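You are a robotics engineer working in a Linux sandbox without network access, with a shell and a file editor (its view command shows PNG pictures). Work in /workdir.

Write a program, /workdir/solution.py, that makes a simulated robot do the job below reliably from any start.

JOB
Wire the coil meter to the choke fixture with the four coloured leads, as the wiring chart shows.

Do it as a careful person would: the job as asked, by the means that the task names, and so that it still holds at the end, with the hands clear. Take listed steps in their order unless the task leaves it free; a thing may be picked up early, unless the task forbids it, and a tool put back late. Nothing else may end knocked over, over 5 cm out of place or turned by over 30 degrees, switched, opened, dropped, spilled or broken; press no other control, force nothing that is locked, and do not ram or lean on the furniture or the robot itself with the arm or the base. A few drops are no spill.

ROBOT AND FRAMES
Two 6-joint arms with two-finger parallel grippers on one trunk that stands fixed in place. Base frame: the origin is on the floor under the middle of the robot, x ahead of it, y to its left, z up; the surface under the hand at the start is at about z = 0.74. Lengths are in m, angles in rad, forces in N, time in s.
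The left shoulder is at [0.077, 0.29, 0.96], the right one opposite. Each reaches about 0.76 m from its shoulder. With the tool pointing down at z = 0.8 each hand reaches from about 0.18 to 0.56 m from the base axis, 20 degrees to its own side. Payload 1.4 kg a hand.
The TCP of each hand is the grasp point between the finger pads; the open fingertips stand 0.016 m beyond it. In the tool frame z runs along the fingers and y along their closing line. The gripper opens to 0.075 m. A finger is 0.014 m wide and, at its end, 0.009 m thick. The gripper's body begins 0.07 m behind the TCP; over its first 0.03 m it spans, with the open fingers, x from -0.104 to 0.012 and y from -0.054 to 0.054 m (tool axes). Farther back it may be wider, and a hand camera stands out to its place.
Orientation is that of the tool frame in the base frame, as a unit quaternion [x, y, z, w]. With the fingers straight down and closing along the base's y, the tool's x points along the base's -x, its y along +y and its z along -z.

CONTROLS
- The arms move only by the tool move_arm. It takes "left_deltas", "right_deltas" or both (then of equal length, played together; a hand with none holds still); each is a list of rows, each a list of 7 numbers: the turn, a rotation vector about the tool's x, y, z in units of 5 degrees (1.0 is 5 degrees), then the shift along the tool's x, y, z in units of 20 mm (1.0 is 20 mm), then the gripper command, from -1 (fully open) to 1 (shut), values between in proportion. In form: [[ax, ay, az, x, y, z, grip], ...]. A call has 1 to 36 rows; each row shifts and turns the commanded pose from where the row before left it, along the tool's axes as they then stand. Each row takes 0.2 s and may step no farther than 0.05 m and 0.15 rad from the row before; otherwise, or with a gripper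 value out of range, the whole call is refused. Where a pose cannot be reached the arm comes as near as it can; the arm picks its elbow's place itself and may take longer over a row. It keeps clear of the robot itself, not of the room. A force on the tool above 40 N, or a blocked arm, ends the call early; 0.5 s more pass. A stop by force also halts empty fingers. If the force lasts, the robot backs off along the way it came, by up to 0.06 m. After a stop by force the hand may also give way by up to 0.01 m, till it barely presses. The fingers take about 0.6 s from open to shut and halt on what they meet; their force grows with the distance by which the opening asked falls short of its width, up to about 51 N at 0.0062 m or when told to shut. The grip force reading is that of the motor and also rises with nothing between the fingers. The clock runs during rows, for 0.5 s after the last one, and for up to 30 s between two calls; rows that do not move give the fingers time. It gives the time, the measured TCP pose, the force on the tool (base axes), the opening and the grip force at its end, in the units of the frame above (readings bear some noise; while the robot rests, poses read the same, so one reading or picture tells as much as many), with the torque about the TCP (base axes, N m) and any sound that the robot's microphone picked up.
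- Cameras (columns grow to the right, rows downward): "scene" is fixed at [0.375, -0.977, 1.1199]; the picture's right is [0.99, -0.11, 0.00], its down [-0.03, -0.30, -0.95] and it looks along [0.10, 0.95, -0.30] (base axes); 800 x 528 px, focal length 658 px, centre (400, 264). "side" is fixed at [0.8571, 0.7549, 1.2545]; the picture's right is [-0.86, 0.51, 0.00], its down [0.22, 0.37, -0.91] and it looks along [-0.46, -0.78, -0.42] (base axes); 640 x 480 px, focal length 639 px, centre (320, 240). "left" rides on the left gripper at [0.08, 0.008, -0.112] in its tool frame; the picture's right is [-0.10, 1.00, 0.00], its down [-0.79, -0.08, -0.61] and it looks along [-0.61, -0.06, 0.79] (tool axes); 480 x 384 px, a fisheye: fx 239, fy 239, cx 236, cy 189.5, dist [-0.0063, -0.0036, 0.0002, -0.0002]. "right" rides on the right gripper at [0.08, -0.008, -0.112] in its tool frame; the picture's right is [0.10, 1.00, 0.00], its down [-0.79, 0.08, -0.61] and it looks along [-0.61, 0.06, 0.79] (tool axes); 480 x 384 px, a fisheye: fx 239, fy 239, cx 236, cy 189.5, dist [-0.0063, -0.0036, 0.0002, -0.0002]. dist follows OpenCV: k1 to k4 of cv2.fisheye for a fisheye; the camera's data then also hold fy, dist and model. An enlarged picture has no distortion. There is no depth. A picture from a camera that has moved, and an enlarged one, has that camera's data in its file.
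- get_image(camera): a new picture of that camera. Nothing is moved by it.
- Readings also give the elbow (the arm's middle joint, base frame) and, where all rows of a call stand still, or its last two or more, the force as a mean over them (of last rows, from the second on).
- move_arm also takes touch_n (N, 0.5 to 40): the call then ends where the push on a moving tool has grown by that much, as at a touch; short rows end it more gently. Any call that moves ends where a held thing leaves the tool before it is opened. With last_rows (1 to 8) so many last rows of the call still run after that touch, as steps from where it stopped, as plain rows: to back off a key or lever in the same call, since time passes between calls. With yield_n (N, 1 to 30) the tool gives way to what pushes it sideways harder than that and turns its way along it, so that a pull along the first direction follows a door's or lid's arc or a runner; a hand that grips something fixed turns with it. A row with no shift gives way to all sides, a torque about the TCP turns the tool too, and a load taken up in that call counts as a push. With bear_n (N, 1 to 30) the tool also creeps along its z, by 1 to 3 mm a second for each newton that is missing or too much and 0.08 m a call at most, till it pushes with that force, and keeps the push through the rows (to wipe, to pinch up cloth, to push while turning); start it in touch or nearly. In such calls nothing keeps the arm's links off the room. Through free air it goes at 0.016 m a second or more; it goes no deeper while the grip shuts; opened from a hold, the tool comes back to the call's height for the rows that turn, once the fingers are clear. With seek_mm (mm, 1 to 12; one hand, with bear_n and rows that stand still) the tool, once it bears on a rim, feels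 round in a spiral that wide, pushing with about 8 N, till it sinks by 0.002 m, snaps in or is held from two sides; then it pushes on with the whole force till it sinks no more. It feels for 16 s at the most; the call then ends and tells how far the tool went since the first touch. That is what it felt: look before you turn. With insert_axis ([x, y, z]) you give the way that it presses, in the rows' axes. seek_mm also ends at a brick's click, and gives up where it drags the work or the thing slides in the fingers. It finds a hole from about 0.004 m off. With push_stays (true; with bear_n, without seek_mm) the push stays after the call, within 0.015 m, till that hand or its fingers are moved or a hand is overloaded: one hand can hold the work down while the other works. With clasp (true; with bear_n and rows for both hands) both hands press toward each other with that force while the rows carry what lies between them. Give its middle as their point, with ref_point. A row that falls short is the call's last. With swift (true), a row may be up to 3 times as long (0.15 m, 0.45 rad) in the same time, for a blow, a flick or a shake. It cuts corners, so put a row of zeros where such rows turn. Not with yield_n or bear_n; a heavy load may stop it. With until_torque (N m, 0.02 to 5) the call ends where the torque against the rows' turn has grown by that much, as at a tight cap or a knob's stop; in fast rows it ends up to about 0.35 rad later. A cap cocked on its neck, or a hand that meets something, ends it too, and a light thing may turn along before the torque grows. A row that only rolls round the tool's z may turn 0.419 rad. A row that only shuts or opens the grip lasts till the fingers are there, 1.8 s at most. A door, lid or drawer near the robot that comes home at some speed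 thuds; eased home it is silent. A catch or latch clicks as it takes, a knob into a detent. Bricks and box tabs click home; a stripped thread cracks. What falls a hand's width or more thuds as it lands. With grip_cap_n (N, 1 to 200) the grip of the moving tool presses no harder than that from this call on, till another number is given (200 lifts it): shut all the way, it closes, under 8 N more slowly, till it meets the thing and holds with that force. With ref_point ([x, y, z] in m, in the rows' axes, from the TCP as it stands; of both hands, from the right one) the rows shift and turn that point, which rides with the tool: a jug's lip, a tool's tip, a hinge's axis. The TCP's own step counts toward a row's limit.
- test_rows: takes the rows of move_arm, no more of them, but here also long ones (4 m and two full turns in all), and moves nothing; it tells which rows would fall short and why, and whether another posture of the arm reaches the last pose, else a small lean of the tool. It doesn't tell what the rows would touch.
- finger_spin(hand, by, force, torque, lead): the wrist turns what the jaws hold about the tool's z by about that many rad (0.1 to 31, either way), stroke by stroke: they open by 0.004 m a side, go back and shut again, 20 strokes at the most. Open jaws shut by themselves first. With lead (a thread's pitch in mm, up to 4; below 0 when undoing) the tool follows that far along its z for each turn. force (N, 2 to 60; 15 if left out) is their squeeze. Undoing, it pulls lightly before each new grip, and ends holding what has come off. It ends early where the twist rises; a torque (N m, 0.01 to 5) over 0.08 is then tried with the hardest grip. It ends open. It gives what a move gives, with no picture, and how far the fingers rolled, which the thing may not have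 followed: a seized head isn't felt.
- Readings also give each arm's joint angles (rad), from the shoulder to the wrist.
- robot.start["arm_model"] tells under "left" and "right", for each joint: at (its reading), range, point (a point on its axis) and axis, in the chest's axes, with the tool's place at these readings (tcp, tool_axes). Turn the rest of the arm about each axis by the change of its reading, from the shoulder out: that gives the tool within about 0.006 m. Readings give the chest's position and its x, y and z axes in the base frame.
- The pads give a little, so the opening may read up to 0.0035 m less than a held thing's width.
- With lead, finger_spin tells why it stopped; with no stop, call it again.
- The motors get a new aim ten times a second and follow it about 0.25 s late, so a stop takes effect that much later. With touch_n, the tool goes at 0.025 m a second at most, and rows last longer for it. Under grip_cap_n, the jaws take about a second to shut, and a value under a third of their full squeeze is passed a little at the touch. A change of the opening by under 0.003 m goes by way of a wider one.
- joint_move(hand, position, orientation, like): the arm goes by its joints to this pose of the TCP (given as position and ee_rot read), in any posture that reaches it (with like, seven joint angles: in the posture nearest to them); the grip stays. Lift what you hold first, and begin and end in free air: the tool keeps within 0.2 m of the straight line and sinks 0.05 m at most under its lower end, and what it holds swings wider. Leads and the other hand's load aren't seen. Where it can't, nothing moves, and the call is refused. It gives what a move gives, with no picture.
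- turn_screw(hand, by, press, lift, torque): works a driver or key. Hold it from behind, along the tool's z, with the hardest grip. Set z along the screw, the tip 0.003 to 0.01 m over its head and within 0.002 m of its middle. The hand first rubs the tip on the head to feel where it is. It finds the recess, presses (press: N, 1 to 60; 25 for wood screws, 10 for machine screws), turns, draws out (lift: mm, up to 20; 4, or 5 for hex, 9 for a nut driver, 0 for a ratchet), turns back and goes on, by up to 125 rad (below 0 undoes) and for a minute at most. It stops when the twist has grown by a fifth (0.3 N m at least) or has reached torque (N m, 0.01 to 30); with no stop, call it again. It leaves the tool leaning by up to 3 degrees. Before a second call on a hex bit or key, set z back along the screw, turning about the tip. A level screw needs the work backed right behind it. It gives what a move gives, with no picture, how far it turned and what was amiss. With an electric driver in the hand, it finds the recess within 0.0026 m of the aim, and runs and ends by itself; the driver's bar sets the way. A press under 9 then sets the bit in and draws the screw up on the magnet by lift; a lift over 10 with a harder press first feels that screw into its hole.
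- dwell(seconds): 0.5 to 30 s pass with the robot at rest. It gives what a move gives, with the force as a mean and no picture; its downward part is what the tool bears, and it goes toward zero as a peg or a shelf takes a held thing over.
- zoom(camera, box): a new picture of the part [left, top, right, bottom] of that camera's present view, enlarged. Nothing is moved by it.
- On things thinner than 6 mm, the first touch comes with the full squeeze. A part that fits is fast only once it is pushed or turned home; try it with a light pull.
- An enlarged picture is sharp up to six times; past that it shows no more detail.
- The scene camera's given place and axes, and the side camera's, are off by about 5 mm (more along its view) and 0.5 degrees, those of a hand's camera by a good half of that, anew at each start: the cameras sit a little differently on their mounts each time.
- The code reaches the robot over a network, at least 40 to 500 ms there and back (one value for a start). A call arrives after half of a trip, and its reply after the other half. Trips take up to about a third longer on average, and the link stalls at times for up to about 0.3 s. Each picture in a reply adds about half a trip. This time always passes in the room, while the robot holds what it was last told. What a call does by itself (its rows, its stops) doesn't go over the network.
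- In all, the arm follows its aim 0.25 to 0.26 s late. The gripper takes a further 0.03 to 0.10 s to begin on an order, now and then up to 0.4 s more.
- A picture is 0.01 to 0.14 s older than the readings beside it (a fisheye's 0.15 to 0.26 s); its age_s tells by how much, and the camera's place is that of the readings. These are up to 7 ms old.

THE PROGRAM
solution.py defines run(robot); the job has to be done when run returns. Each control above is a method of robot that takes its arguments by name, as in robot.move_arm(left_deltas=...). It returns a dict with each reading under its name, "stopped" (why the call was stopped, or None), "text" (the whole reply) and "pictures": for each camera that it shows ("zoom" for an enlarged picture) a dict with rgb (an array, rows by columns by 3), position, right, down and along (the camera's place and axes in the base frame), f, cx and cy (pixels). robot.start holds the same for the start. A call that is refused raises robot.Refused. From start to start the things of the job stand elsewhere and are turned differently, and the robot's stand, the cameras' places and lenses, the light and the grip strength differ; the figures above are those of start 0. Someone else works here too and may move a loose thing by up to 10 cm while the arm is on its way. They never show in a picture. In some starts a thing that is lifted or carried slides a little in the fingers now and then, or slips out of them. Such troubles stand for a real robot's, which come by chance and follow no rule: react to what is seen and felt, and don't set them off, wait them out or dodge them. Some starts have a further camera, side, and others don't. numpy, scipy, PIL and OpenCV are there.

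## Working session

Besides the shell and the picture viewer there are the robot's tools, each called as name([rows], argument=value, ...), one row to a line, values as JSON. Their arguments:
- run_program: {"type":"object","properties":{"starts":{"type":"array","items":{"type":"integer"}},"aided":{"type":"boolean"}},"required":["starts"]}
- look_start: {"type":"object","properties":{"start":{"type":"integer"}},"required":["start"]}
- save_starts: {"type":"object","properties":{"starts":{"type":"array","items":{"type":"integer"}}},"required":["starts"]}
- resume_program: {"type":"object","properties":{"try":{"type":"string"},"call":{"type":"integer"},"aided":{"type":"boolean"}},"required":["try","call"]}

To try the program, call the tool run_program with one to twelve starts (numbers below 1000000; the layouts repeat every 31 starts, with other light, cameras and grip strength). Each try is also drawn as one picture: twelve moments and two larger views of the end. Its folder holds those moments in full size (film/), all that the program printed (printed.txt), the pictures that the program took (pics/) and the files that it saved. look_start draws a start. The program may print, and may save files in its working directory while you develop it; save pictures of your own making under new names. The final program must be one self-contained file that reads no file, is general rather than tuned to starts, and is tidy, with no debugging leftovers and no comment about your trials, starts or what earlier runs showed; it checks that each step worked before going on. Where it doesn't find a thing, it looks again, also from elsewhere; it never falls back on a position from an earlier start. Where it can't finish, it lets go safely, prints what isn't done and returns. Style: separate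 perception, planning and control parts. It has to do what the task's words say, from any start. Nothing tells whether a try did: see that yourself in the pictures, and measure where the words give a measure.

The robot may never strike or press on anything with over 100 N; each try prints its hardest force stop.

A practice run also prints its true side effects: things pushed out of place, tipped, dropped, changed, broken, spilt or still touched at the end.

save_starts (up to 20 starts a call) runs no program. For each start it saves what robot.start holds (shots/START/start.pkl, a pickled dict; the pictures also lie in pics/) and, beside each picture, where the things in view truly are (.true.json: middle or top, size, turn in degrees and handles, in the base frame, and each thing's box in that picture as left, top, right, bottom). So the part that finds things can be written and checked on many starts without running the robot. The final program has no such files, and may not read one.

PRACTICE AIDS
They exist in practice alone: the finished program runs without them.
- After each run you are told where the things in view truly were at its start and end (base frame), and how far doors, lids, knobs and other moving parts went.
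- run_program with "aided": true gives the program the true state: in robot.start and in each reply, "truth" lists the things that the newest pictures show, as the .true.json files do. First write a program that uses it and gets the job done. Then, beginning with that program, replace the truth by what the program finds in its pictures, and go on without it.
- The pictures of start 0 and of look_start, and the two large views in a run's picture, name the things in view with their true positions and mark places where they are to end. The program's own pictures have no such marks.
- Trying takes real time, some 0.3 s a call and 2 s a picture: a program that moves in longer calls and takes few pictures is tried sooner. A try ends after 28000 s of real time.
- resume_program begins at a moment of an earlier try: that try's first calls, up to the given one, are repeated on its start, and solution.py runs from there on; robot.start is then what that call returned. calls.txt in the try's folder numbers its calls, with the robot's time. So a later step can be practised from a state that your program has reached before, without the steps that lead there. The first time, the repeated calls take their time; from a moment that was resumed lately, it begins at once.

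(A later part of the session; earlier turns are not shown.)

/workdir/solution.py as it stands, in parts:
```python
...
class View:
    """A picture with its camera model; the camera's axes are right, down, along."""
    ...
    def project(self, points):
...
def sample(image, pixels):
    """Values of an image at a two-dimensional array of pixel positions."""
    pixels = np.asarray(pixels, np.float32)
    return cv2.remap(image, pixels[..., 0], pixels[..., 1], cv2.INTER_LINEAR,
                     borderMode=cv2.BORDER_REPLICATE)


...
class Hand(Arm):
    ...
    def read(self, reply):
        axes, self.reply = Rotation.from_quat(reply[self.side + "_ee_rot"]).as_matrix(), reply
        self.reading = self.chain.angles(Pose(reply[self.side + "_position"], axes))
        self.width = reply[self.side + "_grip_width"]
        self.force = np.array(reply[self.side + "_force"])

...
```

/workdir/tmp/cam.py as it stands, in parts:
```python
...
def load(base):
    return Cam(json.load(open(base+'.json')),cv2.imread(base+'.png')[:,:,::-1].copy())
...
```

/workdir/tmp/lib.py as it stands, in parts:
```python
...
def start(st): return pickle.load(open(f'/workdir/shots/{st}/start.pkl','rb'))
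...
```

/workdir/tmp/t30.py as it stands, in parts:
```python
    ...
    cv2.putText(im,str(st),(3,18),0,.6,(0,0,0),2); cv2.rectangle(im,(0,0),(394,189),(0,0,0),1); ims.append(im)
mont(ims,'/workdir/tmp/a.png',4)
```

run_program(starts=[168,13,44,75,106,137,7,131], aided=true)

```text
start 168: the program ran to its end; ended at 154 s after 92 calls; force stops 0; side effects: cm meter tipped; cm meter was pushed out of place; cm blue lead b is still touched; picture: runs/041_start168/film.png
truly, at the start (base frame, m): red lead middle [0.57, -0.467, 0.743]; red plug middle [0.432, -0.397, 0.746], turned -109.0 degrees; red plug middle [0.42, -0.44, 0.746], turned -106.0 degrees; yellow lead middle [0.571, 0.3, 0.743]; yellow plug middle [0.444, 0.391, 0.746], turned -109.0 degrees; yellow plug middle [0.43, 0.35, 0.746], turned -109.0 degrees; blue lead middle [0.45, 0.123, 0.743]; blue plug middle [0.301, 0.081, 0.746], turned -66.0 degrees; blue plug middle [0.319, 0.041, 0.746], turned -66.0 degrees; green lead middle [0.565, -0.531, 0.743]; green plug middle [0.417, -0.494, 0.746], turned -97.0 degrees; green plug middle [0.411, -0.537, 0.746], turned -96.0 degrees; choke fixture middle [0.43, -0.216, 0.771], turned -90.0 degrees; coil meter middle [0.488, 0.015, 0.794], turned -90.0 degrees
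truly, at the end (base frame, m): red lead middle [0.57, -0.467, 0.743]; red plug middle [0.432, -0.397, 0.746], turned -109.0 degrees; red plug middle [0.42, -0.44, 0.746], turned -106.0 degrees; yellow lead middle [0.571, 0.3, 0.743]; yellow plug middle [0.444, 0.391, 0.746], turned -109.0 degrees; yellow plug middle [0.43, 0.35, 0.746], turned -109.0 degrees; blue lead middle [0.076, -0.119, 0.092]; blue plug middle [0.202, -0.057, 0.052], turned 117.0 degrees; blue plug middle [0.113, 0.012, 0.151], turned -10.0 degrees; green lead middle [0.565, -0.531, 0.743]; green plug middle [0.417, -0.494, 0.746], turned -97.0 degrees; green plug middle [0.411, -0.537, 0.746], turned -96.0 degrees; choke fixture middle [0.43, -0.217, 0.771], turned -90.0 degrees
Stopped early: the meter was not found
Not done: the yellow lead is not home in socket B of the meter.
Not done: the yellow lead is not home in socket 1 of the fixture.
Not done: the blue lead is not home in socket D of the meter.
Not done: the blue lead is not home in socket 4 of the fixture.
Not done: the green lead is not home in socket 5 of the fixture.
Not done: the green lead is not home in socket E of the meter.
Not done: the red lead is not home in socket 2 of the fixture.
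Not done: the red lead is not home in socket A of the meter.
cpu 28

start 13: the program ran to its end; ended at 158 s after 88 calls; force stops 0; side effects: none; picture: runs/041_start13/film.png
truly, at the start (base frame, m): red lead middle [0.57, -0.467, 0.743]; red plug middle [0.432, -0.397, 0.746], turned -109.0 degrees; red plug middle [0.42, -0.44, 0.746], turned -106.0 degrees; yellow lead middle [0.571, 0.3, 0.743]; yellow plug middle [0.444, 0.391, 0.746], turned -109.0 degrees; yellow plug middle [0.43, 0.35, 0.746], turned -109.0 degrees; blue lead middle [0.45, 0.123, 0.743]; blue plug middle [0.301, 0.081, 0.746], turned -66.0 degrees; blue plug middle [0.319, 0.041, 0.746], turned -66.0 degrees; green lead middle [0.565, -0.531, 0.743]; green plug middle [0.417, -0.494, 0.746], turned -97.0 degrees; green plug middle [0.411, -0.537, 0.746], turned -96.0 degrees; choke fixture middle [0.43, -0.216, 0.771], turned -90.0 degrees; coil meter middle [0.488, 0.015, 0.794], turned -90.0 degrees
truly, at the end (base frame, m): red lead middle [0.57, -0.467, 0.743]; red plug middle [0.432, -0.397, 0.746], turned -109.0 degrees; red plug middle [0.42, -0.44, 0.746], turned -106.0 degrees; yellow lead middle [0.569, 0.301, 0.743]; yellow plug middle [0.444, 0.392, 0.747], turned -109.0 degrees; yellow plug middle [0.417, 0.332, 0.747], turned -98.0 degrees; blue lead middle [0.513, 0.314, 0.762]; blue plug middle [0.72, 0.274, 0.747], turned -89.0 degrees; blue plug middle [0.328, 0.354, 0.747], turned -63.0 degrees; green lead middle [0.565, -0.531, 0.743]; green plug middle [0.417, -0.494, 0.746], turned -97.0 degrees; green plug middle [0.411, -0.537, 0.746], turned -96.0 degrees; choke fixture middle [0.43, -0.216, 0.771], turned -90.0 degrees
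meter moved [0.008 0.007 0.   ] 1 still caught []
Stopped early: test over
cpu 17

start 44: the program ran to its end; ended at 158 s after 93 calls; force stops 0; side effects: cm meter tipped; cm meter was pushed out of place; picture: runs/041_start44/film.png
truly, at the start (base frame, m): red lead middle [0.57, -0.467, 0.743]; red plug middle [0.432, -0.397, 0.746], turned -109.0 degrees; red plug middle [0.42, -0.44, 0.746], turned -106.0 degrees; yellow lead middle [0.571, 0.3, 0.743]; yellow plug middle [0.444, 0.391, 0.746], turned -109.0 degrees; yellow plug middle [0.43, 0.35, 0.746], turned -109.0 degrees; blue lead middle [0.45, 0.123, 0.743]; blue plug middle [0.301, 0.081, 0.746], turned -66.0 degrees; blue plug middle [0.319, 0.041, 0.746], turned -66.0 degrees; green lead middle [0.565, -0.531, 0.743]; green plug middle [0.417, -0.494, 0.746], turned -97.0 degrees; green plug middle [0.411, -0.537, 0.746], turned -96.0 degrees; choke fixture middle [0.43, -0.216, 0.771], turned -90.0 degrees; coil meter middle [0.488, 0.015, 0.794], turned -90.0 degrees
truly, at the end (base frame, m): red lead middle [0.57, -0.467, 0.743]; red plug middle [0.432, -0.397, 0.746], turned -109.0 degrees; red plug middle [0.42, -0.44, 0.746], turned -106.0 degrees; yellow lead middle [0.571, 0.3, 0.743]; yellow plug middle [0.444, 0.391, 0.746], turned -109.0 degrees; yellow plug middle [0.43, 0.35, 0.746], turned -109.0 degrees; blue lead middle [0.351, 0.126, 0.751]; blue plug middle [0.398, 0.0, 0.747], turned -173.0 degrees; blue plug middle [0.309, 0.046, 0.748], turned -66.0 degrees; green lead middle [0.565, -0.531, 0.743]; green plug middle [0.417, -0.494, 0.746], turned -97.0 degrees; green plug middle [0.411, -0.537, 0.746], turned -96.0 degrees; choke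 fixture middle [0.43, -0.217, 0.771], turned -90.0 degrees
Stopped early: the meter was not found
Not done: the yellow lead is not home in socket B of the meter.
Not done: the yellow lead is not home in socket 1 of the fixture.
Not done: the blue lead is not home in socket D of the meter.
Not done: the blue lead is not home in socket 4 of the fixture.
Not done: the green lead is not home in socket 5 of the fixture.
Not done: the green lead is not home in socket E of the meter.
Not done: the red lead is not home in socket 2 of the fixture.
Not done: the red lead is not home in socket A of the meter.
cpu 28

start 75: the program ran to its end; ended at 190 s after 102 calls; force stops 0; side effects: none; picture: runs/041_start75/film.png
truly, at the start (base frame, m): red lead middle [0.57, -0.467, 0.743]; red plug middle [0.432, -0.397, 0.746], turned -109.0 degrees; red plug middle [0.42, -0.44, 0.746], turned -106.0 degrees; yellow lead middle [0.571, 0.3, 0.743]; yellow plug middle [0.444, 0.391, 0.746], turned -109.0 degrees; yellow plug middle [0.43, 0.35, 0.746], turned -109.0 degrees; blue lead middle [0.45, 0.123, 0.743]; blue plug middle [0.301, 0.081, 0.746], turned -66.0 degrees; blue plug middle [0.319, 0.041, 0.746], turned -66.0 degrees; green lead middle [0.565, -0.531, 0.743]; green plug middle [0.417, -0.494, 0.746], turned -97.0 degrees; green plug middle [0.411, -0.537, 0.746], turned -96.0 degrees; choke fixture middle [0.43, -0.216, 0.771], turned -90.0 degrees; coil meter middle [0.488, 0.015, 0.794], turned -90.0 degrees
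truly, at the end (base frame, m): red lead middle [0.57, -0.467, 0.743]; red plug middle [0.432, -0.397, 0.746], turned -109.0 degrees; red plug middle [0.42, -0.44, 0.746], turned -106.0 degrees; yellow lead middle [0.571, 0.3, 0.743]; yellow plug middle [0.444, 0.391, 0.746], turned -109.0 degrees; yellow plug middle [0.43, 0.35, 0.746], turned -109.0 degrees; blue lead middle [0.351, 0.095, 0.763]; blue plug middle [0.196, 0.08, 0.726], turned -77.0 degrees; blue plug middle [0.391, 0.027, 0.746], turned -109.0 degrees; green lead middle [0.565, -0.531, 0.743]; green plug middle [0.417, -0.494, 0.746], turned -97.0 degrees; green plug middle [0.411, -0.537, 0.746], turned -96.0 degrees; choke fixture middle [0.43, -0.216, 0.771], turned -90.0 degrees
meter moved [0.003 0.001 0.   ] 0 still caught ['blue']
Stopped early: test over
cpu 36

start 106: the program ran to its end; ended at 160 s after 87 calls; force stops 0; side effects: none; picture: runs/041_start106/film.png
truly, at the start (base frame, m): red lead middle [0.57, -0.467, 0.743]; red plug middle [0.432, -0.397, 0.746], turned -109.0 degrees; red plug middle [0.42, -0.44, 0.746], turned -106.0 degrees; yellow lead middle [0.571, 0.3, 0.743]; yellow plug middle [0.444, 0.391, 0.746], turned -109.0 degrees; yellow plug middle [0.43, 0.35, 0.746], turned -109.0 degrees; blue lead middle [0.45, 0.123, 0.743]; blue plug middle [0.301, 0.081, 0.746], turned -66.0 degrees; blue plug middle [0.319, 0.041, 0.746], turned -66.0 degrees; green lead middle [0.565, -0.531, 0.743]; green plug middle [0.417, -0.494, 0.746], turned -97.0 degrees; green plug middle [0.411, -0.537, 0.746], turned -96.0 degrees; choke fixture middle [0.43, -0.216, 0.771], turned -90.0 degrees; coil meter middle [0.488, 0.015, 0.794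], turned -90.0 degrees
truly, at the end (base frame, m): red lead middle [0.57, -0.467, 0.743]; red plug middle [0.432, -0.397, 0.746], turned -109.0 degrees; red plug middle [0.42, -0.44, 0.746], turned -106.0 degrees; yellow lead middle [0.569, 0.299, 0.743]; yellow plug middle [0.444, 0.391, 0.747], turned -109.0 degrees; yellow plug middle [0.419, 0.333, 0.747], turned -100.0 degrees; blue lead middle [0.51, 0.35, 0.747]; blue plug middle [0.419, 0.276, 0.747], turned -62.0 degrees; blue plug middle [0.331, 0.387, 0.747], turned 42.0 degrees; green lead middle [0.565, -0.531, 0.743]; green plug middle [0.417, -0.494, 0.746], turned -97.0 degrees; green plug middle [0.411, -0.537, 0.746], turned -96.0 degrees; choke fixture middle [0.43, -0.216, 0.771], turned -90.0 degrees
meter moved [0.012 0.012 0.   ] 2 still caught []
Stopped early: test over
cpu 16

start 137: the program ran to its end; ended at 304 s after 179 calls; force stops 0; side effects: none; picture: runs/041_start137/film.png
truly, at the start (base frame, m): red lead middle [0.57, -0.467, 0.743]; red plug middle [0.432, -0.397, 0.746], turned -109.0 degrees; red plug middle [0.42, -0.44, 0.746], turned -106.0 degrees; yellow lead middle [0.571, 0.3, 0.743]; yellow plug middle [0.444, 0.391, 0.746], turned -109.0 degrees; yellow plug middle [0.43, 0.35, 0.746], turned -109.0 degrees; blue lead middle [0.45, 0.123, 0.743]; blue plug middle [0.301, 0.081, 0.746], turned -66.0 degrees; blue plug middle [0.319, 0.041, 0.746], turned -66.0 degrees; green lead middle [0.565, -0.531, 0.743]; green plug middle [0.417, -0.494, 0.746], turned -97.0 degrees; green plug middle [0.411, -0.537, 0.746], turned -96.0 degrees; choke fixture middle [0.43, -0.216, 0.771], turned -90.0 degrees; coil meter middle [0.488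, 0.015, 0.794], turned -90.0 degrees
truly, at the end (base frame, m): red lead middle [0.57, -0.467, 0.743]; red plug middle [0.432, -0.397, 0.746], turned -109.0 degrees; red plug middle [0.42, -0.44, 0.746], turned -106.0 degrees; yellow lead middle [0.571, 0.3, 0.743]; yellow plug middle [0.444, 0.391, 0.746], turned -109.0 degrees; yellow plug middle [0.43, 0.35, 0.746], turned -109.0 degrees; blue lead middle [0.502, 0.203, 0.764]; blue plug middle [0.37, 0.152, 0.747], turned -56.0 degrees; blue plug middle [0.428, 0.223, 0.747], turned -173.0 degrees; green lead middle [0.565, -0.531, 0.743]; green plug middle [0.417, -0.494, 0.746], turned -97.0 degrees; green plug middle [0.411, -0.537, 0.746], turned -96.0 degrees; choke fixture middle [0.43, -0.216, 0.771], turned -90.0 degrees
meter moved [0.088 0.091 0.   ] 38 still caught ['blue']
Stopped early: test over
cpu 40

start 7: the program ran to its end; ended at 210 s after 119 calls; force stops 0; side effects: none; picture: runs/041_start7/film.png
truly, at the start (base frame, m): red lead middle [0.551, -0.264, 0.743]; red plug middle [0.413, -0.288, 0.746], turned -74.0 degrees; red plug middle [0.426, -0.33, 0.746], turned -74.0 degrees; yellow lead middle [0.538, 0.37, 0.743]; yellow plug middle [0.415, 0.463, 0.746], turned -119.0 degrees; yellow plug middle [0.394, 0.424, 0.746], turned -119.0 degrees; blue lead middle [0.51, 0.151, 0.797]; blue plug middle [0.408, 0.217, 0.746], turned -97.0 degrees; blue plug middle [0.402, 0.172, 0.746], turned -97.0 degrees; green lead middle [0.502, -0.376, 0.743]; green plug middle [0.353, -0.412, 0.746], turned -68.0 degrees; green plug middle [0.369, -0.453, 0.746], turned -68.0 degrees; choke fixture middle [0.474, -0.122, 0.771], turned -121.0 degrees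; coil meter middle [0.537, 0.115, 0.794], turned -90.0 degrees
truly, at the end (base frame, m): red lead middle [0.551, -0.264, 0.743]; red plug middle [0.413, -0.288, 0.746], turned -74.0 degrees; red plug middle [0.426, -0.33, 0.746], turned -74.0 degrees; yellow lead middle [0.534, 0.377, 0.743]; yellow plug middle [0.409, 0.477, 0.747], turned -126.0 degrees; yellow plug middle [0.393, 0.425, 0.747], turned -123.0 degrees; blue lead middle [0.455, 0.427, 0.755]; blue plug middle [0.36, 0.427, 0.747], turned 48.0 degrees; blue plug middle [0.358, 0.475, 0.749], turned -98.0 degrees; green lead middle [0.502, -0.376, 0.743]; green plug middle [0.353, -0.412, 0.746], turned -68.0 degrees; green plug middle [0.369, -0.453, 0.746], turned -68.0 degrees
meter moved [ 0.001 -0.002  0.   ] 0 still caught []
Stopped early: test over
cpu 22

start 131: the program ran to its end; ended at 165 s after 89 calls; force stops 0; side effects: none; picture: runs/041_start131/film.png
truly, at the start (base frame, m): red lead middle [0.551, -0.264, 0.743]; red plug middle [0.413, -0.288, 0.746], turned -74.0 degrees; red plug middle [0.426, -0.33, 0.746], turned -74.0 degrees; yellow lead middle [0.538, 0.37, 0.743]; yellow plug middle [0.415, 0.463, 0.746], turned -119.0 degrees; yellow plug middle [0.394, 0.424, 0.746], turned -119.0 degrees; blue lead middle [0.51, 0.151, 0.797]; blue plug middle [0.408, 0.217, 0.746], turned -97.0 degrees; blue plug middle [0.402, 0.172, 0.746], turned -97.0 degrees; green lead middle [0.502, -0.376, 0.743]; green plug middle [0.353, -0.412, 0.746], turned -68.0 degrees; green plug middle [0.369, -0.453, 0.746], turned -68.0 degrees; choke fixture middle [0.474, -0.122, 0.771], turned -121.0 degrees; coil meter middle [0.537, 0.115, 0.794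], turned -90.0 degrees
truly, at the end (base frame, m): red lead middle [0.551, -0.264, 0.743]; red plug middle [0.413, -0.288, 0.746], turned -74.0 degrees; red plug middle [0.426, -0.33, 0.746], turned -74.0 degrees; yellow lead middle [0.538, 0.37, 0.743]; yellow plug middle [0.413, 0.462, 0.747], turned -119.0 degrees; yellow plug middle [0.394, 0.424, 0.747], turned -118.0 degrees; blue lead middle [0.538, 0.421, 0.746]; blue plug middle [0.444, 0.382, 0.747], turned 61.0 degrees; blue plug middle [0.37, 0.474, 0.748], turned 54.0 degrees; green lead middle [0.502, -0.376, 0.743]; green plug middle [0.353, -0.412, 0.746], turned -68.0 degrees; green plug middle [0.369, -0.453, 0.746], turned -68.0 degrees
meter moved [ 0.    -0.001  0.   ] 0 still caught []
Stopped early: test over
cpu 17
```

```bash
cd /workdir; for s in 168 13 44 75 106 137; do echo "== $s"; grep -E " (caught|PICK|ASIDE|HOLD|UNHELD|SNAG) |heard|stopped" runs/041_start$s/log.txt | cut -c1-140; done; for s in 168 13; do echo == $s; grep -E " (TUG|HELPER) " runs/041_start$s/log.txt | paste - - | cut -c1-150 | head -16; done
```

```text
== 168
#24 41s caught {'blue': array([0.416, 0.084, 0.74 ])} [-0.220 -0.630 0.382]
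#28 49s PICK blue left [0.323 0.046 0.745] -155.1 24   ([0.337 0.385 0.746] 180.0) (([0.301 0.081 0.746] -66.0 90) ([0.319 0.041 0.746] -66.
#35 58s ASIDE left [0.318 0.070 0.768]
#41 70s HOLD right [0.433 -0.064 0.804] [0.432 -0.064 0.803] [-0.2 -0.4 9.8] 0.049
#51 88s SNAG 87.1 [0.391 0.070 1.234]
#60 106s play left 5 [0.375 0.054 0.925] strain 1.790 F (0.300 0.700 -1.200) w 0.026 (heard: thud, thud, thud)
== 13
#24 42s caught {'blue': array([0.412, 0.132, 0.74 ])} [-0.220 -0.637 0.394]
#28 50s PICK blue left [0.326 0.046 0.745] -155.6 24   ([0.340 0.376 0.746] 180.0) (([0.301 0.081 0.746] -66.0 90) ([0.319 0.041 0.746] -66.
#35 60s ASIDE left [0.319 0.070 0.769]
#42 74s HOLD right [0.437 -0.065 0.804] [0.436 -0.066 0.804] [-0.6 -0.4 10.0] 0.051
== 44
#24 40s caught {'blue': array([0.424, 0.088, 0.74 ])} [-0.222 -0.633 0.397]
#28 48s PICK blue left [0.327 0.045 0.745] -155.3 24   ([0.338 0.378 0.746] 180.0) (([0.301 0.081 0.746] -66.0 90) ([0.319 0.041 0.746] -66.
#35 57s ASIDE left [0.321 0.066 0.767]
#41 70s HOLD right [0.437 -0.067 0.804] [0.437 -0.069 0.803] [-0.8 -0.3 8.4] 0.049
#51 88s SNAG 77.5 [0.399 0.075 1.230]
== 75
#24 43s caught {'blue': array([0.42 , 0.088, 0.74 ])} [-0.222 -0.634 0.395]
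#28 51s PICK blue left [0.326 0.046 0.745] -155.5 24   ([0.337 0.377 0.746] 180.0) (([0.301 0.081 0.746] -66.0 90) ([0.319 0.041 0.746] -66.
#35 62s ASIDE left [0.321 0.067 0.767]
#41 75s HOLD right [0.436 -0.066 0.804] [0.435 -0.067 0.803] [-0.1 -0.4 10.1] 0.051
#47 87s SNAG 40.6 [0.392 0.088 1.042]
#66 118s PICK blue left [0.404 0.127 0.739] 17.4 -12   ([0.337 0.377 0.746] 180.0) (([0.196 0.080 0.726] -77.0 61) ([0.390 0.032 0.747] -103
#77 142s PICK blue left [0.399 0.122 0.756] -179.5 24   ([0.337 0.377 0.746] 180.0) (([0.196 0.080 0.726] -77.0 61) ([0.391 0.027 0.746] -10
#94 167s PICK blue left [0.392 0.041 0.749] -18.3 24 rev  ([0.337 0.407 0.746] 120.0) (([0.196 0.080 0.726] -77.0 61) ([0.391 0.027 0.746] -
== 106
#24 42s caught {'blue': array([0.424, 0.088, 0.74 ])} [-0.222 -0.646 0.394]
#28 50s PICK blue left [0.326 0.046 0.745] -155.4 24   ([0.337 0.367 0.746] 180.0) (([0.301 0.081 0.746] -66.0 90) ([0.319 0.041 0.746] -66.
#35 60s ASIDE left [0.320 0.068 0.767]
#41 73s HOLD right [0.436 -0.065 0.804] [0.433 -0.067 0.804] [0.2 0.8 9.0] 0.049
== 137
#24 42s caught {'blue': array([0.424, 0.088, 0.74 ])} [-0.222 -0.638 0.398]
#31 53s PICK blue left [0.328 0.046 0.745] -155.2 24   ([0.339 0.373 0.746] 180.0) (([0.301 0.081 0.746] -66.0 90) ([0.319 0.041 0.746] -66.
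#38 63s ASIDE left [0.323 0.067 0.767]
#44 76s HOLD right [0.438 -0.066 0.804] [0.437 -0.067 0.804] [-0.5 0.5 9.6] 0.049
#51 90s SNAG 49.2 [0.392 0.085 1.093]
#71 123s PICK blue left [0.346 0.046 0.747] -65.2 24 rev  ([0.339 0.403 0.746] 120.0) (([0.197 0.079 0.725] -77.0 60) ([0.344 0.042 0.747] -
#78 133s ASIDE left [0.346 0.076 0.768]
#84 146s HOLD right [0.440 -0.073 0.804] [0.439 -0.073 0.802] [-0.7 -0.5 9.1] 0.047
#91 160s play left 6 [0.395 0.084 1.141] strain 16.2 F (1.800 -0.700 2.4) w 0.000 (heard: thud stopped in row 5 (left hand): the held thing 
#105 181s PICK blue left [0.337 -0.013 0.746] -57.8 24 rev  ([0.339 0.403 0.746] 120.0) (([0.199 0.084 0.732] -81.0 69) ([0.327 -0.024 0.747
#112 192s ASIDE left [0.332 0.010 0.768]
#113 193s ASIDE left [0.330 0.037 0.776]
#114 195s ASIDE left [0.331 0.062 0.788]
#115 196s ASIDE left [0.330 0.087 0.801]
#121 209s HOLD right [0.443 -0.064 0.804] [0.442 -0.066 0.802] [0.1 0.3 9.6] 0.058
#130 226s SNAG 63.9 [0.399 0.079 1.229]
#161 276s PICK blue left [0.430 0.128 0.747] 149.6 24   ([0.339 0.403 0.746] 180.0) (([0.370 0.152 0.747] -56.0 90) ([0.425 0.125 0.747] -12
#168 285s ASIDE left [0.430 0.162 0.767]
#169 287s ASIDE left [0.428 0.188 0.776]
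#170 288s ASIDE left [0.427 0.211 0.789]
#171 290s ASIDE left [0.427 0.236 0.802]
#172 291s UNHELD right None
== 168
#42 71s TUG 4.5 [0.338 0.074 0.808] [1.6 -0.3 -3.3] 11.0	#42 71s HELPER [-0.004 0.006 -0.009] [-0.7 -1.2 11.5]
#43 74s TUG 23.6 [0.366 0.090 0.843] [2.0 1.0 -9.5] 11.1	#43 74s HELPER [-0.099 -0.001 0.088] [0.2 -1.5 11.8]
#44 76s TUG 35.4 [0.379 0.097 0.880] [-1.2 0.8 -11.8] 11.1	#44 76s HELPER [-0.101 0.100 0.088] [-0.3 -0.2 9.7]
#45 78s TUG 36.1 [0.381 0.094 0.935] [2.8 -0.2 -10.4] 11.1	#45 78s HELPER [-0.619 0.612 -0.023] [-3.1 -2.9 9.4]
#46 80s TUG 32.6 [0.383 0.091 1.000] [2.1 0.1 -9.8] 11.1	#46 80s HELPER [0.312 -0.006 0.383] [0.2 -0.2 10.7]
#47 81s TUG 45.1 [0.388 0.085 1.045] [2.4 0.1 -14.7] 11.1	#47 81s HELPER [-0.619 0.808 0.073] [-1.5 -0.8 9.7]
#48 83s TUG 49.1 [0.387 0.079 1.093] [3.3 -2.1 -13.3] 11.1	#48 83s HELPER [-0.9 -12.3 0.1] [-0.9 -2.2 11.6]
#49 85s TUG 50.9 [0.383 0.082 1.153] [-0.2 1.9 -14.7] 11.1	#49 85s HELPER [-2.5 -20.1 -2.2] [-1.4 -4.5 11.1]
#50 86s TUG 65.2 [0.386 0.079 1.197] [2.8 -1.7 -13.9] 11.1	#50 86s HELPER [-4.7 -20.0 -6.4] [-1.2 -4.2 8.9]
#51 88s TUG 87.1 [0.391 0.070 1.234] [3.3 -1.3 -16.3] 11.1	#51 88s HELPER [-20.8 -18.5 -23.4] [0.3 0.3 1.4]
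== 13
#43 75s TUG 4.7 [0.340 0.081 0.810] [2.9 -2.3 -4.3] 11.0	#43 75s HELPER [0.000 0.000 0.000] [-0.8 -0.5 10.6]
#44 78s TUG 18.3 [0.364 0.108 0.843] [1.9 -2.2 -9.7] 10.9	#44 78s HELPER [-0.098 -0.100 0.102] [0.6 1.4 9.7]
#45 80s TUG 29.0 [0.377 0.127 0.885] [1.5 -0.6 -8.7] 10.9	#45 80s HELPER [-0.2 2.1 0.1] [1.3 1.1 7.8]
#46 82s TUG 24.7 [0.384 0.122 0.945] [-0.7 1.5 -11.2] 11.4	#46 82s HELPER [-0.1 2.3 0.1] [0.0 0.3 8.4]
#47 84s TUG 30.2 [0.383 0.121 0.994] [1.8 -0.5 -8.8] 11.4	#47 84s HELPER [-0.1 2.4 0.1] [0.0 1.1 7.3]
#48 86s TUG 35.4 [0.388 0.117 1.048] [3.0 -1.2 -12.9] 11.4	#48 86s HELPER [-0.1 2.6 0.1] [0.1 -0.8 7.1]
#49 87s TUG 39.3 [0.384 0.114 1.104] [3.6 -2.4 -12.7] 11.4	#49 87s HELPER [-0.1 2.2 0.1] [-0.2 1.7 8.1]
#50 89s TUG 48.6 [0.382 0.113 1.156] [3.3 -2.0 -12.3] 11.4	#50 89s HELPER [-0.1 2.5 0.1] [0.1 1.4 7.0]
#51 91s TUG 51.7 [0.378 0.119 1.213] [3.5 -3.4 -5.3] 11.4	#51 91s HELPER [-0.0 2.6 0.1] [1.2 1.1 6.4]
#52 92s TUG 71.5 [0.380 0.118 1.247] [3.5 -1.5 -7.1] 11.4	#52 92s HELPER [0.2 3.2 0.2] [-0.8 0.9 7.3]
#53 94s TUG 11.3 [0.4 0.2 1.4] [0.2 0.6 3.6] 11.4	#53 94s HELPER [0.2 3.4 0.1] [0.6 1.1 7.8]
#54 96s TUG 6.9 [0.4 0.2 1.4] [0.100 -0.600 -0.100] 11.4	#54 96s HELPER [0.2 3.5 0.0] [-0.3 0.4 8.7]
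#55 97s TUG 7.4 [0.4 0.3 1.4] [-0.4 0.6 -1.9] 11.4	#55 97s HELPER [0.2 3.5 0.0] [-1.0 1.6 9.3]
#56 99s TUG 5.4 [0.4 0.3 1.5] [-0.3 -0.7 1.4] 11.4	#56 99s HELPER [0.2 3.5 0.0] [0.6 0.3 8.9]
#57 101s TUG 6.0 [0.3 0.4 1.5] [-0.1 -1.0 -1.3] 11.4	#57 101s HELPER [0.2 3.5 0.0] [0.5 1.2 8.6]
#58 102s TUG 3.6 [0.3 0.4 1.5] [0.3 0.5 -2.8] 11.4	#58 102s HELPER [0.2 3.5 0.0] [-0.2 0.6 8.7]
```

View /workdir/runs/041_start44/film.png

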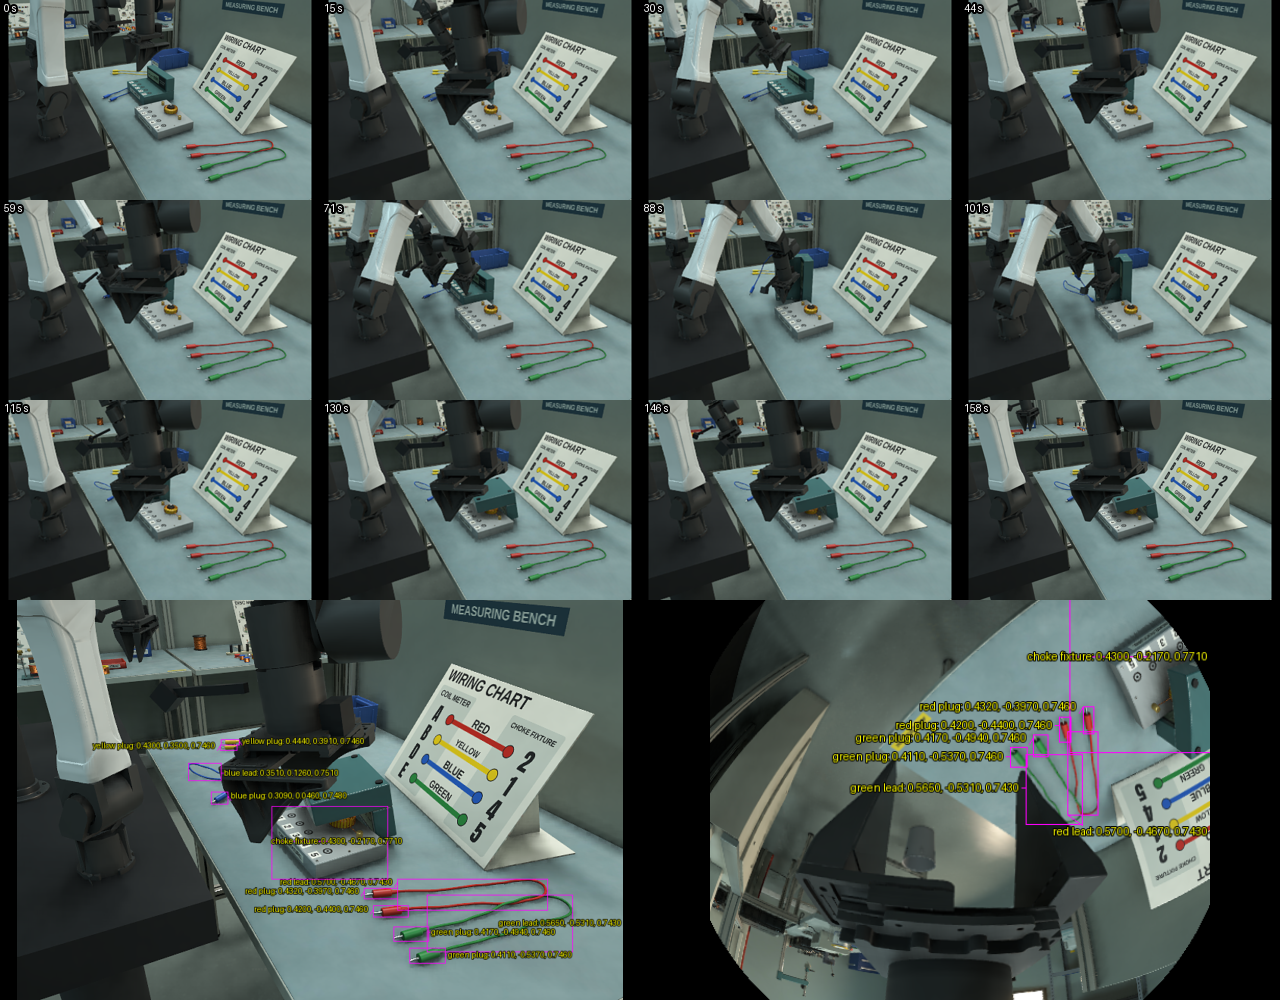

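```bash
cd /workdir; cat > tmp/picks.py <<'EOF'
import glob,re,json,numpy as np
np.set_printoptions(precision=3,suppress=True)
rows=[]
for f in sorted(glob.glob('runs/03[34678]_start*/log.txt')):
    s=int(re.search(r'start(\d+)',f).group(1)); lay=s%31
    L=open(f).read().split('\n'); done=set()
    for i,l in enumerate(L):
        w=l.split()
        if len(w)>4 and w[2]=='DRAW' and w[4]!='None' and w[3] not in done:
            done.add(w[3]); col=w[3]
            if w[3] not in next(x for x in L if ' caught ' in x): continue
            pk=L[i+1]
            if ' PICK ' not in pk: continue
            p=np.array(re.findall(r'\[([^\]]*)\]',pk)[0].split(),float)
            th={}
            for j in glob.glob(f'shots/{lay}/pics/*.true.json'):
                for t in json.load(open(j))['things']:
                    if t['name']==col+' plug': th[tuple(t['centre'][:2])]=1
            ps=np.array(list(th)); sign=1 if col in('blue','yellow') else -1
            k=np.linalg.norm(ps-p[:2],axis=1).argmin()
            F=[];H=[];snag=''
            for x in L[i+2:]:
                ww=x.split()
                if len(ww)<3: continue
                if ww[2] in('END','DRAW','EDGE'): break
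                if ww[2]=='SNAG': snag+='SNAG '
                if 'thud' in x: snag+='thud '
                v=re.findall(r'\[([^\]]*)\]',x)
                if ww[2]=='TUG': F.append(-float(v[1].split()[2]))
                if ww[2]=='HELPER' and v: H.append(np.linalg.norm(np.array(v[0].split(),float)))
            rows.append((lay,f"lay {lay} {f[5:17]} {col} {'outer' if sign*ps[k,1]==max(sign*ps[:,1]) else 'inner'} {ps[k]} anchor {' '.join(w[4:6])} n>7N {sum(x>7 for x in F)} maxF {max(F or [0]):.0f} helper {max(H or [0]):.0f} {snag}"))
for _,r in sorted(rows): print(r)
EOF
python tmp/picks.py
cat > tmp/plans.py <<'EOF'
import sys,glob,json,pickle,numpy as np,cv2
sys.path.insert(0,'/workdir')
from solution import *
from PIL import Image
tiles=[]
for lay,run,side in [(1,'038_start156','left'),(3,'038_start158','left'),(13,'041_start13','left'),(14,'036_start138','left'),(15,'036_start139','left'),(18,'036_start142','left'),(20,'036_start144','left'),(4,'038_start159','right'),(5,'038_start160','right'),(9,'038_start164','right'),(14,'036_start138','right'),(20,'036_start144','right'),(24,'036_start148','right'),(29,'036_start153','right'),(15,'036_start139','right')]:
    fs=sorted(glob.glob(f'/workdir/runs/{run}/pics/0[0-4]*_{side}.png'))
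    fs=[f for f in fs if not f.split('/')[-1].startswith('000')]
    f=fs[min(2,len(fs)-1)] if len(fs)>2 else fs[-1]
    d=json.load(open(f[:-4]+'.json')); d['rgb']=np.array(Image.open(f).convert('RGB'))
    v=View(d)
    th={t['name']:t for j in glob.glob(f'/workdir/shots/{lay}/pics/*.true.json') for t in json.load(open(j))['things']}
    c=th['coil meter' if side=='left' else 'choke fixture']['centre']; sg=1 if side=='left' else -1
    X,Y=np.meshgrid(np.linspace(c[0]+0.2,c[0]-0.24,350),np.linspace(c[1]+sg*0.1+0.22,c[1]+sg*0.1-0.22,350),indexing='ij')
    im=sample(v.rgb,v.project(np.stack([X,Y,0*X+0.743],-1))).astype(np.uint8).copy()
    cv2.putText(im,f'{lay} {side}',(5,22),0,0.7,(255,255,255),2); tiles.append(im)
Image.fromarray(np.vstack([np.hstack(tiles[k:k+5]) for k in (0,5,10)])).save('/workdir/tmp/a.png')
EOF
python tmp/plans.py
```

```text
lay 1 033_start63/ blue inner [0.408 0.216] anchor [0.492 0.160 n>7N 7 maxF 13 helper 21 
lay 1 034_start94/ blue inner [0.408 0.216] anchor [0.500 0.164 n>7N 4 maxF 10 helper 0 thud 
lay 1 036_start125 blue inner [0.408 0.216] anchor [0.500 0.164 n>7N 5 maxF 10 helper 3 
lay 1 038_start156 blue inner [0.408 0.216] anchor [0.496 0.164 n>7N 3 maxF 11 helper 0 
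lay 3 034_start96/ blue inner [0.408 0.266] anchor [0.488 0.212 n>7N 3 maxF 9 helper 0 
lay 3 036_start127 blue inner [0.408 0.266] anchor [0.488 0.212 n>7N 4 maxF 10 helper 1 
lay 3 038_start158 blue inner [0.408 0.266] anchor [0.484 0.212 n>7N 5 maxF 10 helper 0 
lay 4 033_start66/ red inner [ 0.328 -0.325] anchor [0.468 -0.272 n>7N 4 maxF 12 helper 19 thud 
lay 4 034_start97/ red inner [ 0.328 -0.325] anchor [0.468 -0.272 n>7N 2 maxF 13 helper 6 
lay 4 036_start128 red inner [ 0.328 -0.325] anchor [0.468 -0.272 n>7N 5 maxF 15 helper 33 thud 
lay 4 038_start159 red inner [ 0.328 -0.325] anchor [0.472 -0.272 n>7N 5 maxF 11 helper 12 thud 
lay 5 033_start67/ red inner [ 0.331 -0.233] anchor [0.528 -0.220 n>7N 0 maxF 6 helper 1 
lay 5 034_start98/ red inner [ 0.331 -0.233] anchor [0.528 -0.224 n>7N 0 maxF 6 helper 0 
lay 5 036_start129 red inner [ 0.331 -0.233] anchor [0.528 -0.224 n>7N 0 maxF 7 helper 0 
lay 5 038_start160 red inner [ 0.331 -0.233] anchor [0.528 -0.224 n>7N 1 maxF 9 helper 0 
lay 7 033_start69/ blue inner [0.402 0.172] anchor [0.476 0.120 n>7N 0 maxF 5 helper 1 
lay 7 036_start131 blue inner [0.402 0.172] anchor [0.476 0.116 n>7N 0 maxF 3 helper 1 
lay 7 038_start162 blue inner [0.402 0.172] anchor [0.476 0.120 n>7N 0 maxF 4 helper 0 
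lay 9 034_start102 red inner [ 0.297 -0.335] anchor [0.364 -0.312 n>7N 5 maxF 8 helper 0 
lay 9 036_start133 red inner [ 0.297 -0.335] anchor [0.360 -0.308 n>7N 5 maxF 10 helper 0 
lay 9 038_start164 red inner [ 0.297 -0.335] anchor [0.360 -0.308 n>7N 2 maxF 8 helper 0 
lay 13 037_start13/ blue outer [0.301 0.081] anchor [0.416 0.132 n>7N 0 maxF 0 helper 0 
lay 14 034_start107 blue inner [0.349 0.227] anchor [0.428 0.180 n>7N 8 maxF 13 helper 27 SNAG 
lay 14 034_start107 red outer [ 0.296 -0.261] anchor [0.508 -0.204 n>7N 3 maxF 9 helper 2 
lay 14 036_start138 blue inner [0.349 0.227] anchor [0.424 0.184 n>7N 9 maxF 16 helper 5 SNAG 
lay 14 036_start138 red outer [ 0.296 -0.261] anchor [0.508 -0.200 n>7N 3 maxF 9 helper 2 
lay 15 034_start108 blue outer [0.3   0.216] anchor [0.416 0.176 n>7N 5 maxF 11 helper 20 
lay 15 034_start108 red inner [ 0.336 -0.179] anchor [0.400 -0.220 n>7N 0 maxF 6 helper 2 
lay 15 036_start139 blue outer [0.3   0.216] anchor [0.416 0.176 n>7N 5 maxF 12 helper 3 
lay 18 034_start111 blue inner [0.411 0.24 ] anchor [0.552 0.156 n>7N 1 maxF 9 helper 0 
lay 18 036_start142 blue inner [0.411 0.24 ] anchor [0.552 0.156 n>7N 1 maxF 9 helper 0 
lay 20 033_start82/ blue inner [0.316 0.185] anchor [0.424 0.164 n>7N 9 maxF 15 helper 32 SNAG 
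lay 20 033_start82/ red inner [ 0.285 -0.339] anchor [0.392 -0.260 n>7N 5 maxF 14 helper 15 
lay 20 034_start113 blue inner [0.316 0.185] anchor [0.424 0.160 n>7N 3 maxF 15 helper 54 
lay 20 034_start113 red inner [ 0.285 -0.339] anchor [0.392 -0.264 n>7N 7 maxF 12 helper 4 
lay 20 036_start144 blue inner [0.316 0.185] anchor [0.424 0.164 n>7N 6 maxF 14 helper 6 
lay 20 036_start144 red inner [ 0.285 -0.339] anchor [0.392 -0.260 n>7N 5 maxF 12 helper 10 
lay 24 033_start86/ blue inner [0.338 0.311] anchor [0.476 0.228 n>7N 0 maxF 2 helper 0 
lay 24 033_start86/ green inner [ 0.325 -0.18 ] anchor [0.460 -0.084 n>7N 1 maxF 7 helper 3 thud 
lay 24 033_start86/ red outer [ 0.331 -0.09 ] anchor [0.456 -0.076 n>7N 5 maxF 13 helper 1 
lay 24 034_start117 blue inner [0.338 0.311] anchor [0.480 0.228 n>7N 0 maxF 3 helper 0 
lay 24 034_start117 green inner [ 0.325 -0.18 ] anchor [0.460 -0.088 n>7N 1 maxF 9 helper 8 
lay 24 034_start117 red outer [ 0.331 -0.09 ] anchor [0.460 -0.080 n>7N 5 maxF 12 helper 2 
lay 24 036_start148 blue inner [0.338 0.311] anchor [0.480 0.228 n>7N 0 maxF 5 helper 0 
lay 24 036_start148 green inner [ 0.325 -0.18 ] anchor [0.464 -0.088 n>7N 2 maxF 10 helper 5 
lay 24 036_start148 red outer [ 0.331 -0.09 ] anchor [0.464 -0.080 n>7N 6 maxF 15 helper 2 
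lay 29 033_start91/ red outer [ 0.346 -0.175] anchor [0.468 -0.180 n>7N 3 maxF 11 helper 0 
lay 29 034_start122 red outer [ 0.346 -0.175] anchor [0.468 -0.172 n>7N 6 maxF 9 helper 2 
lay 29 036_start153 red outer [ 0.346 -0.175] anchor [0.472 -0.180 n>7N 2 maxF 10 helper 1 
```

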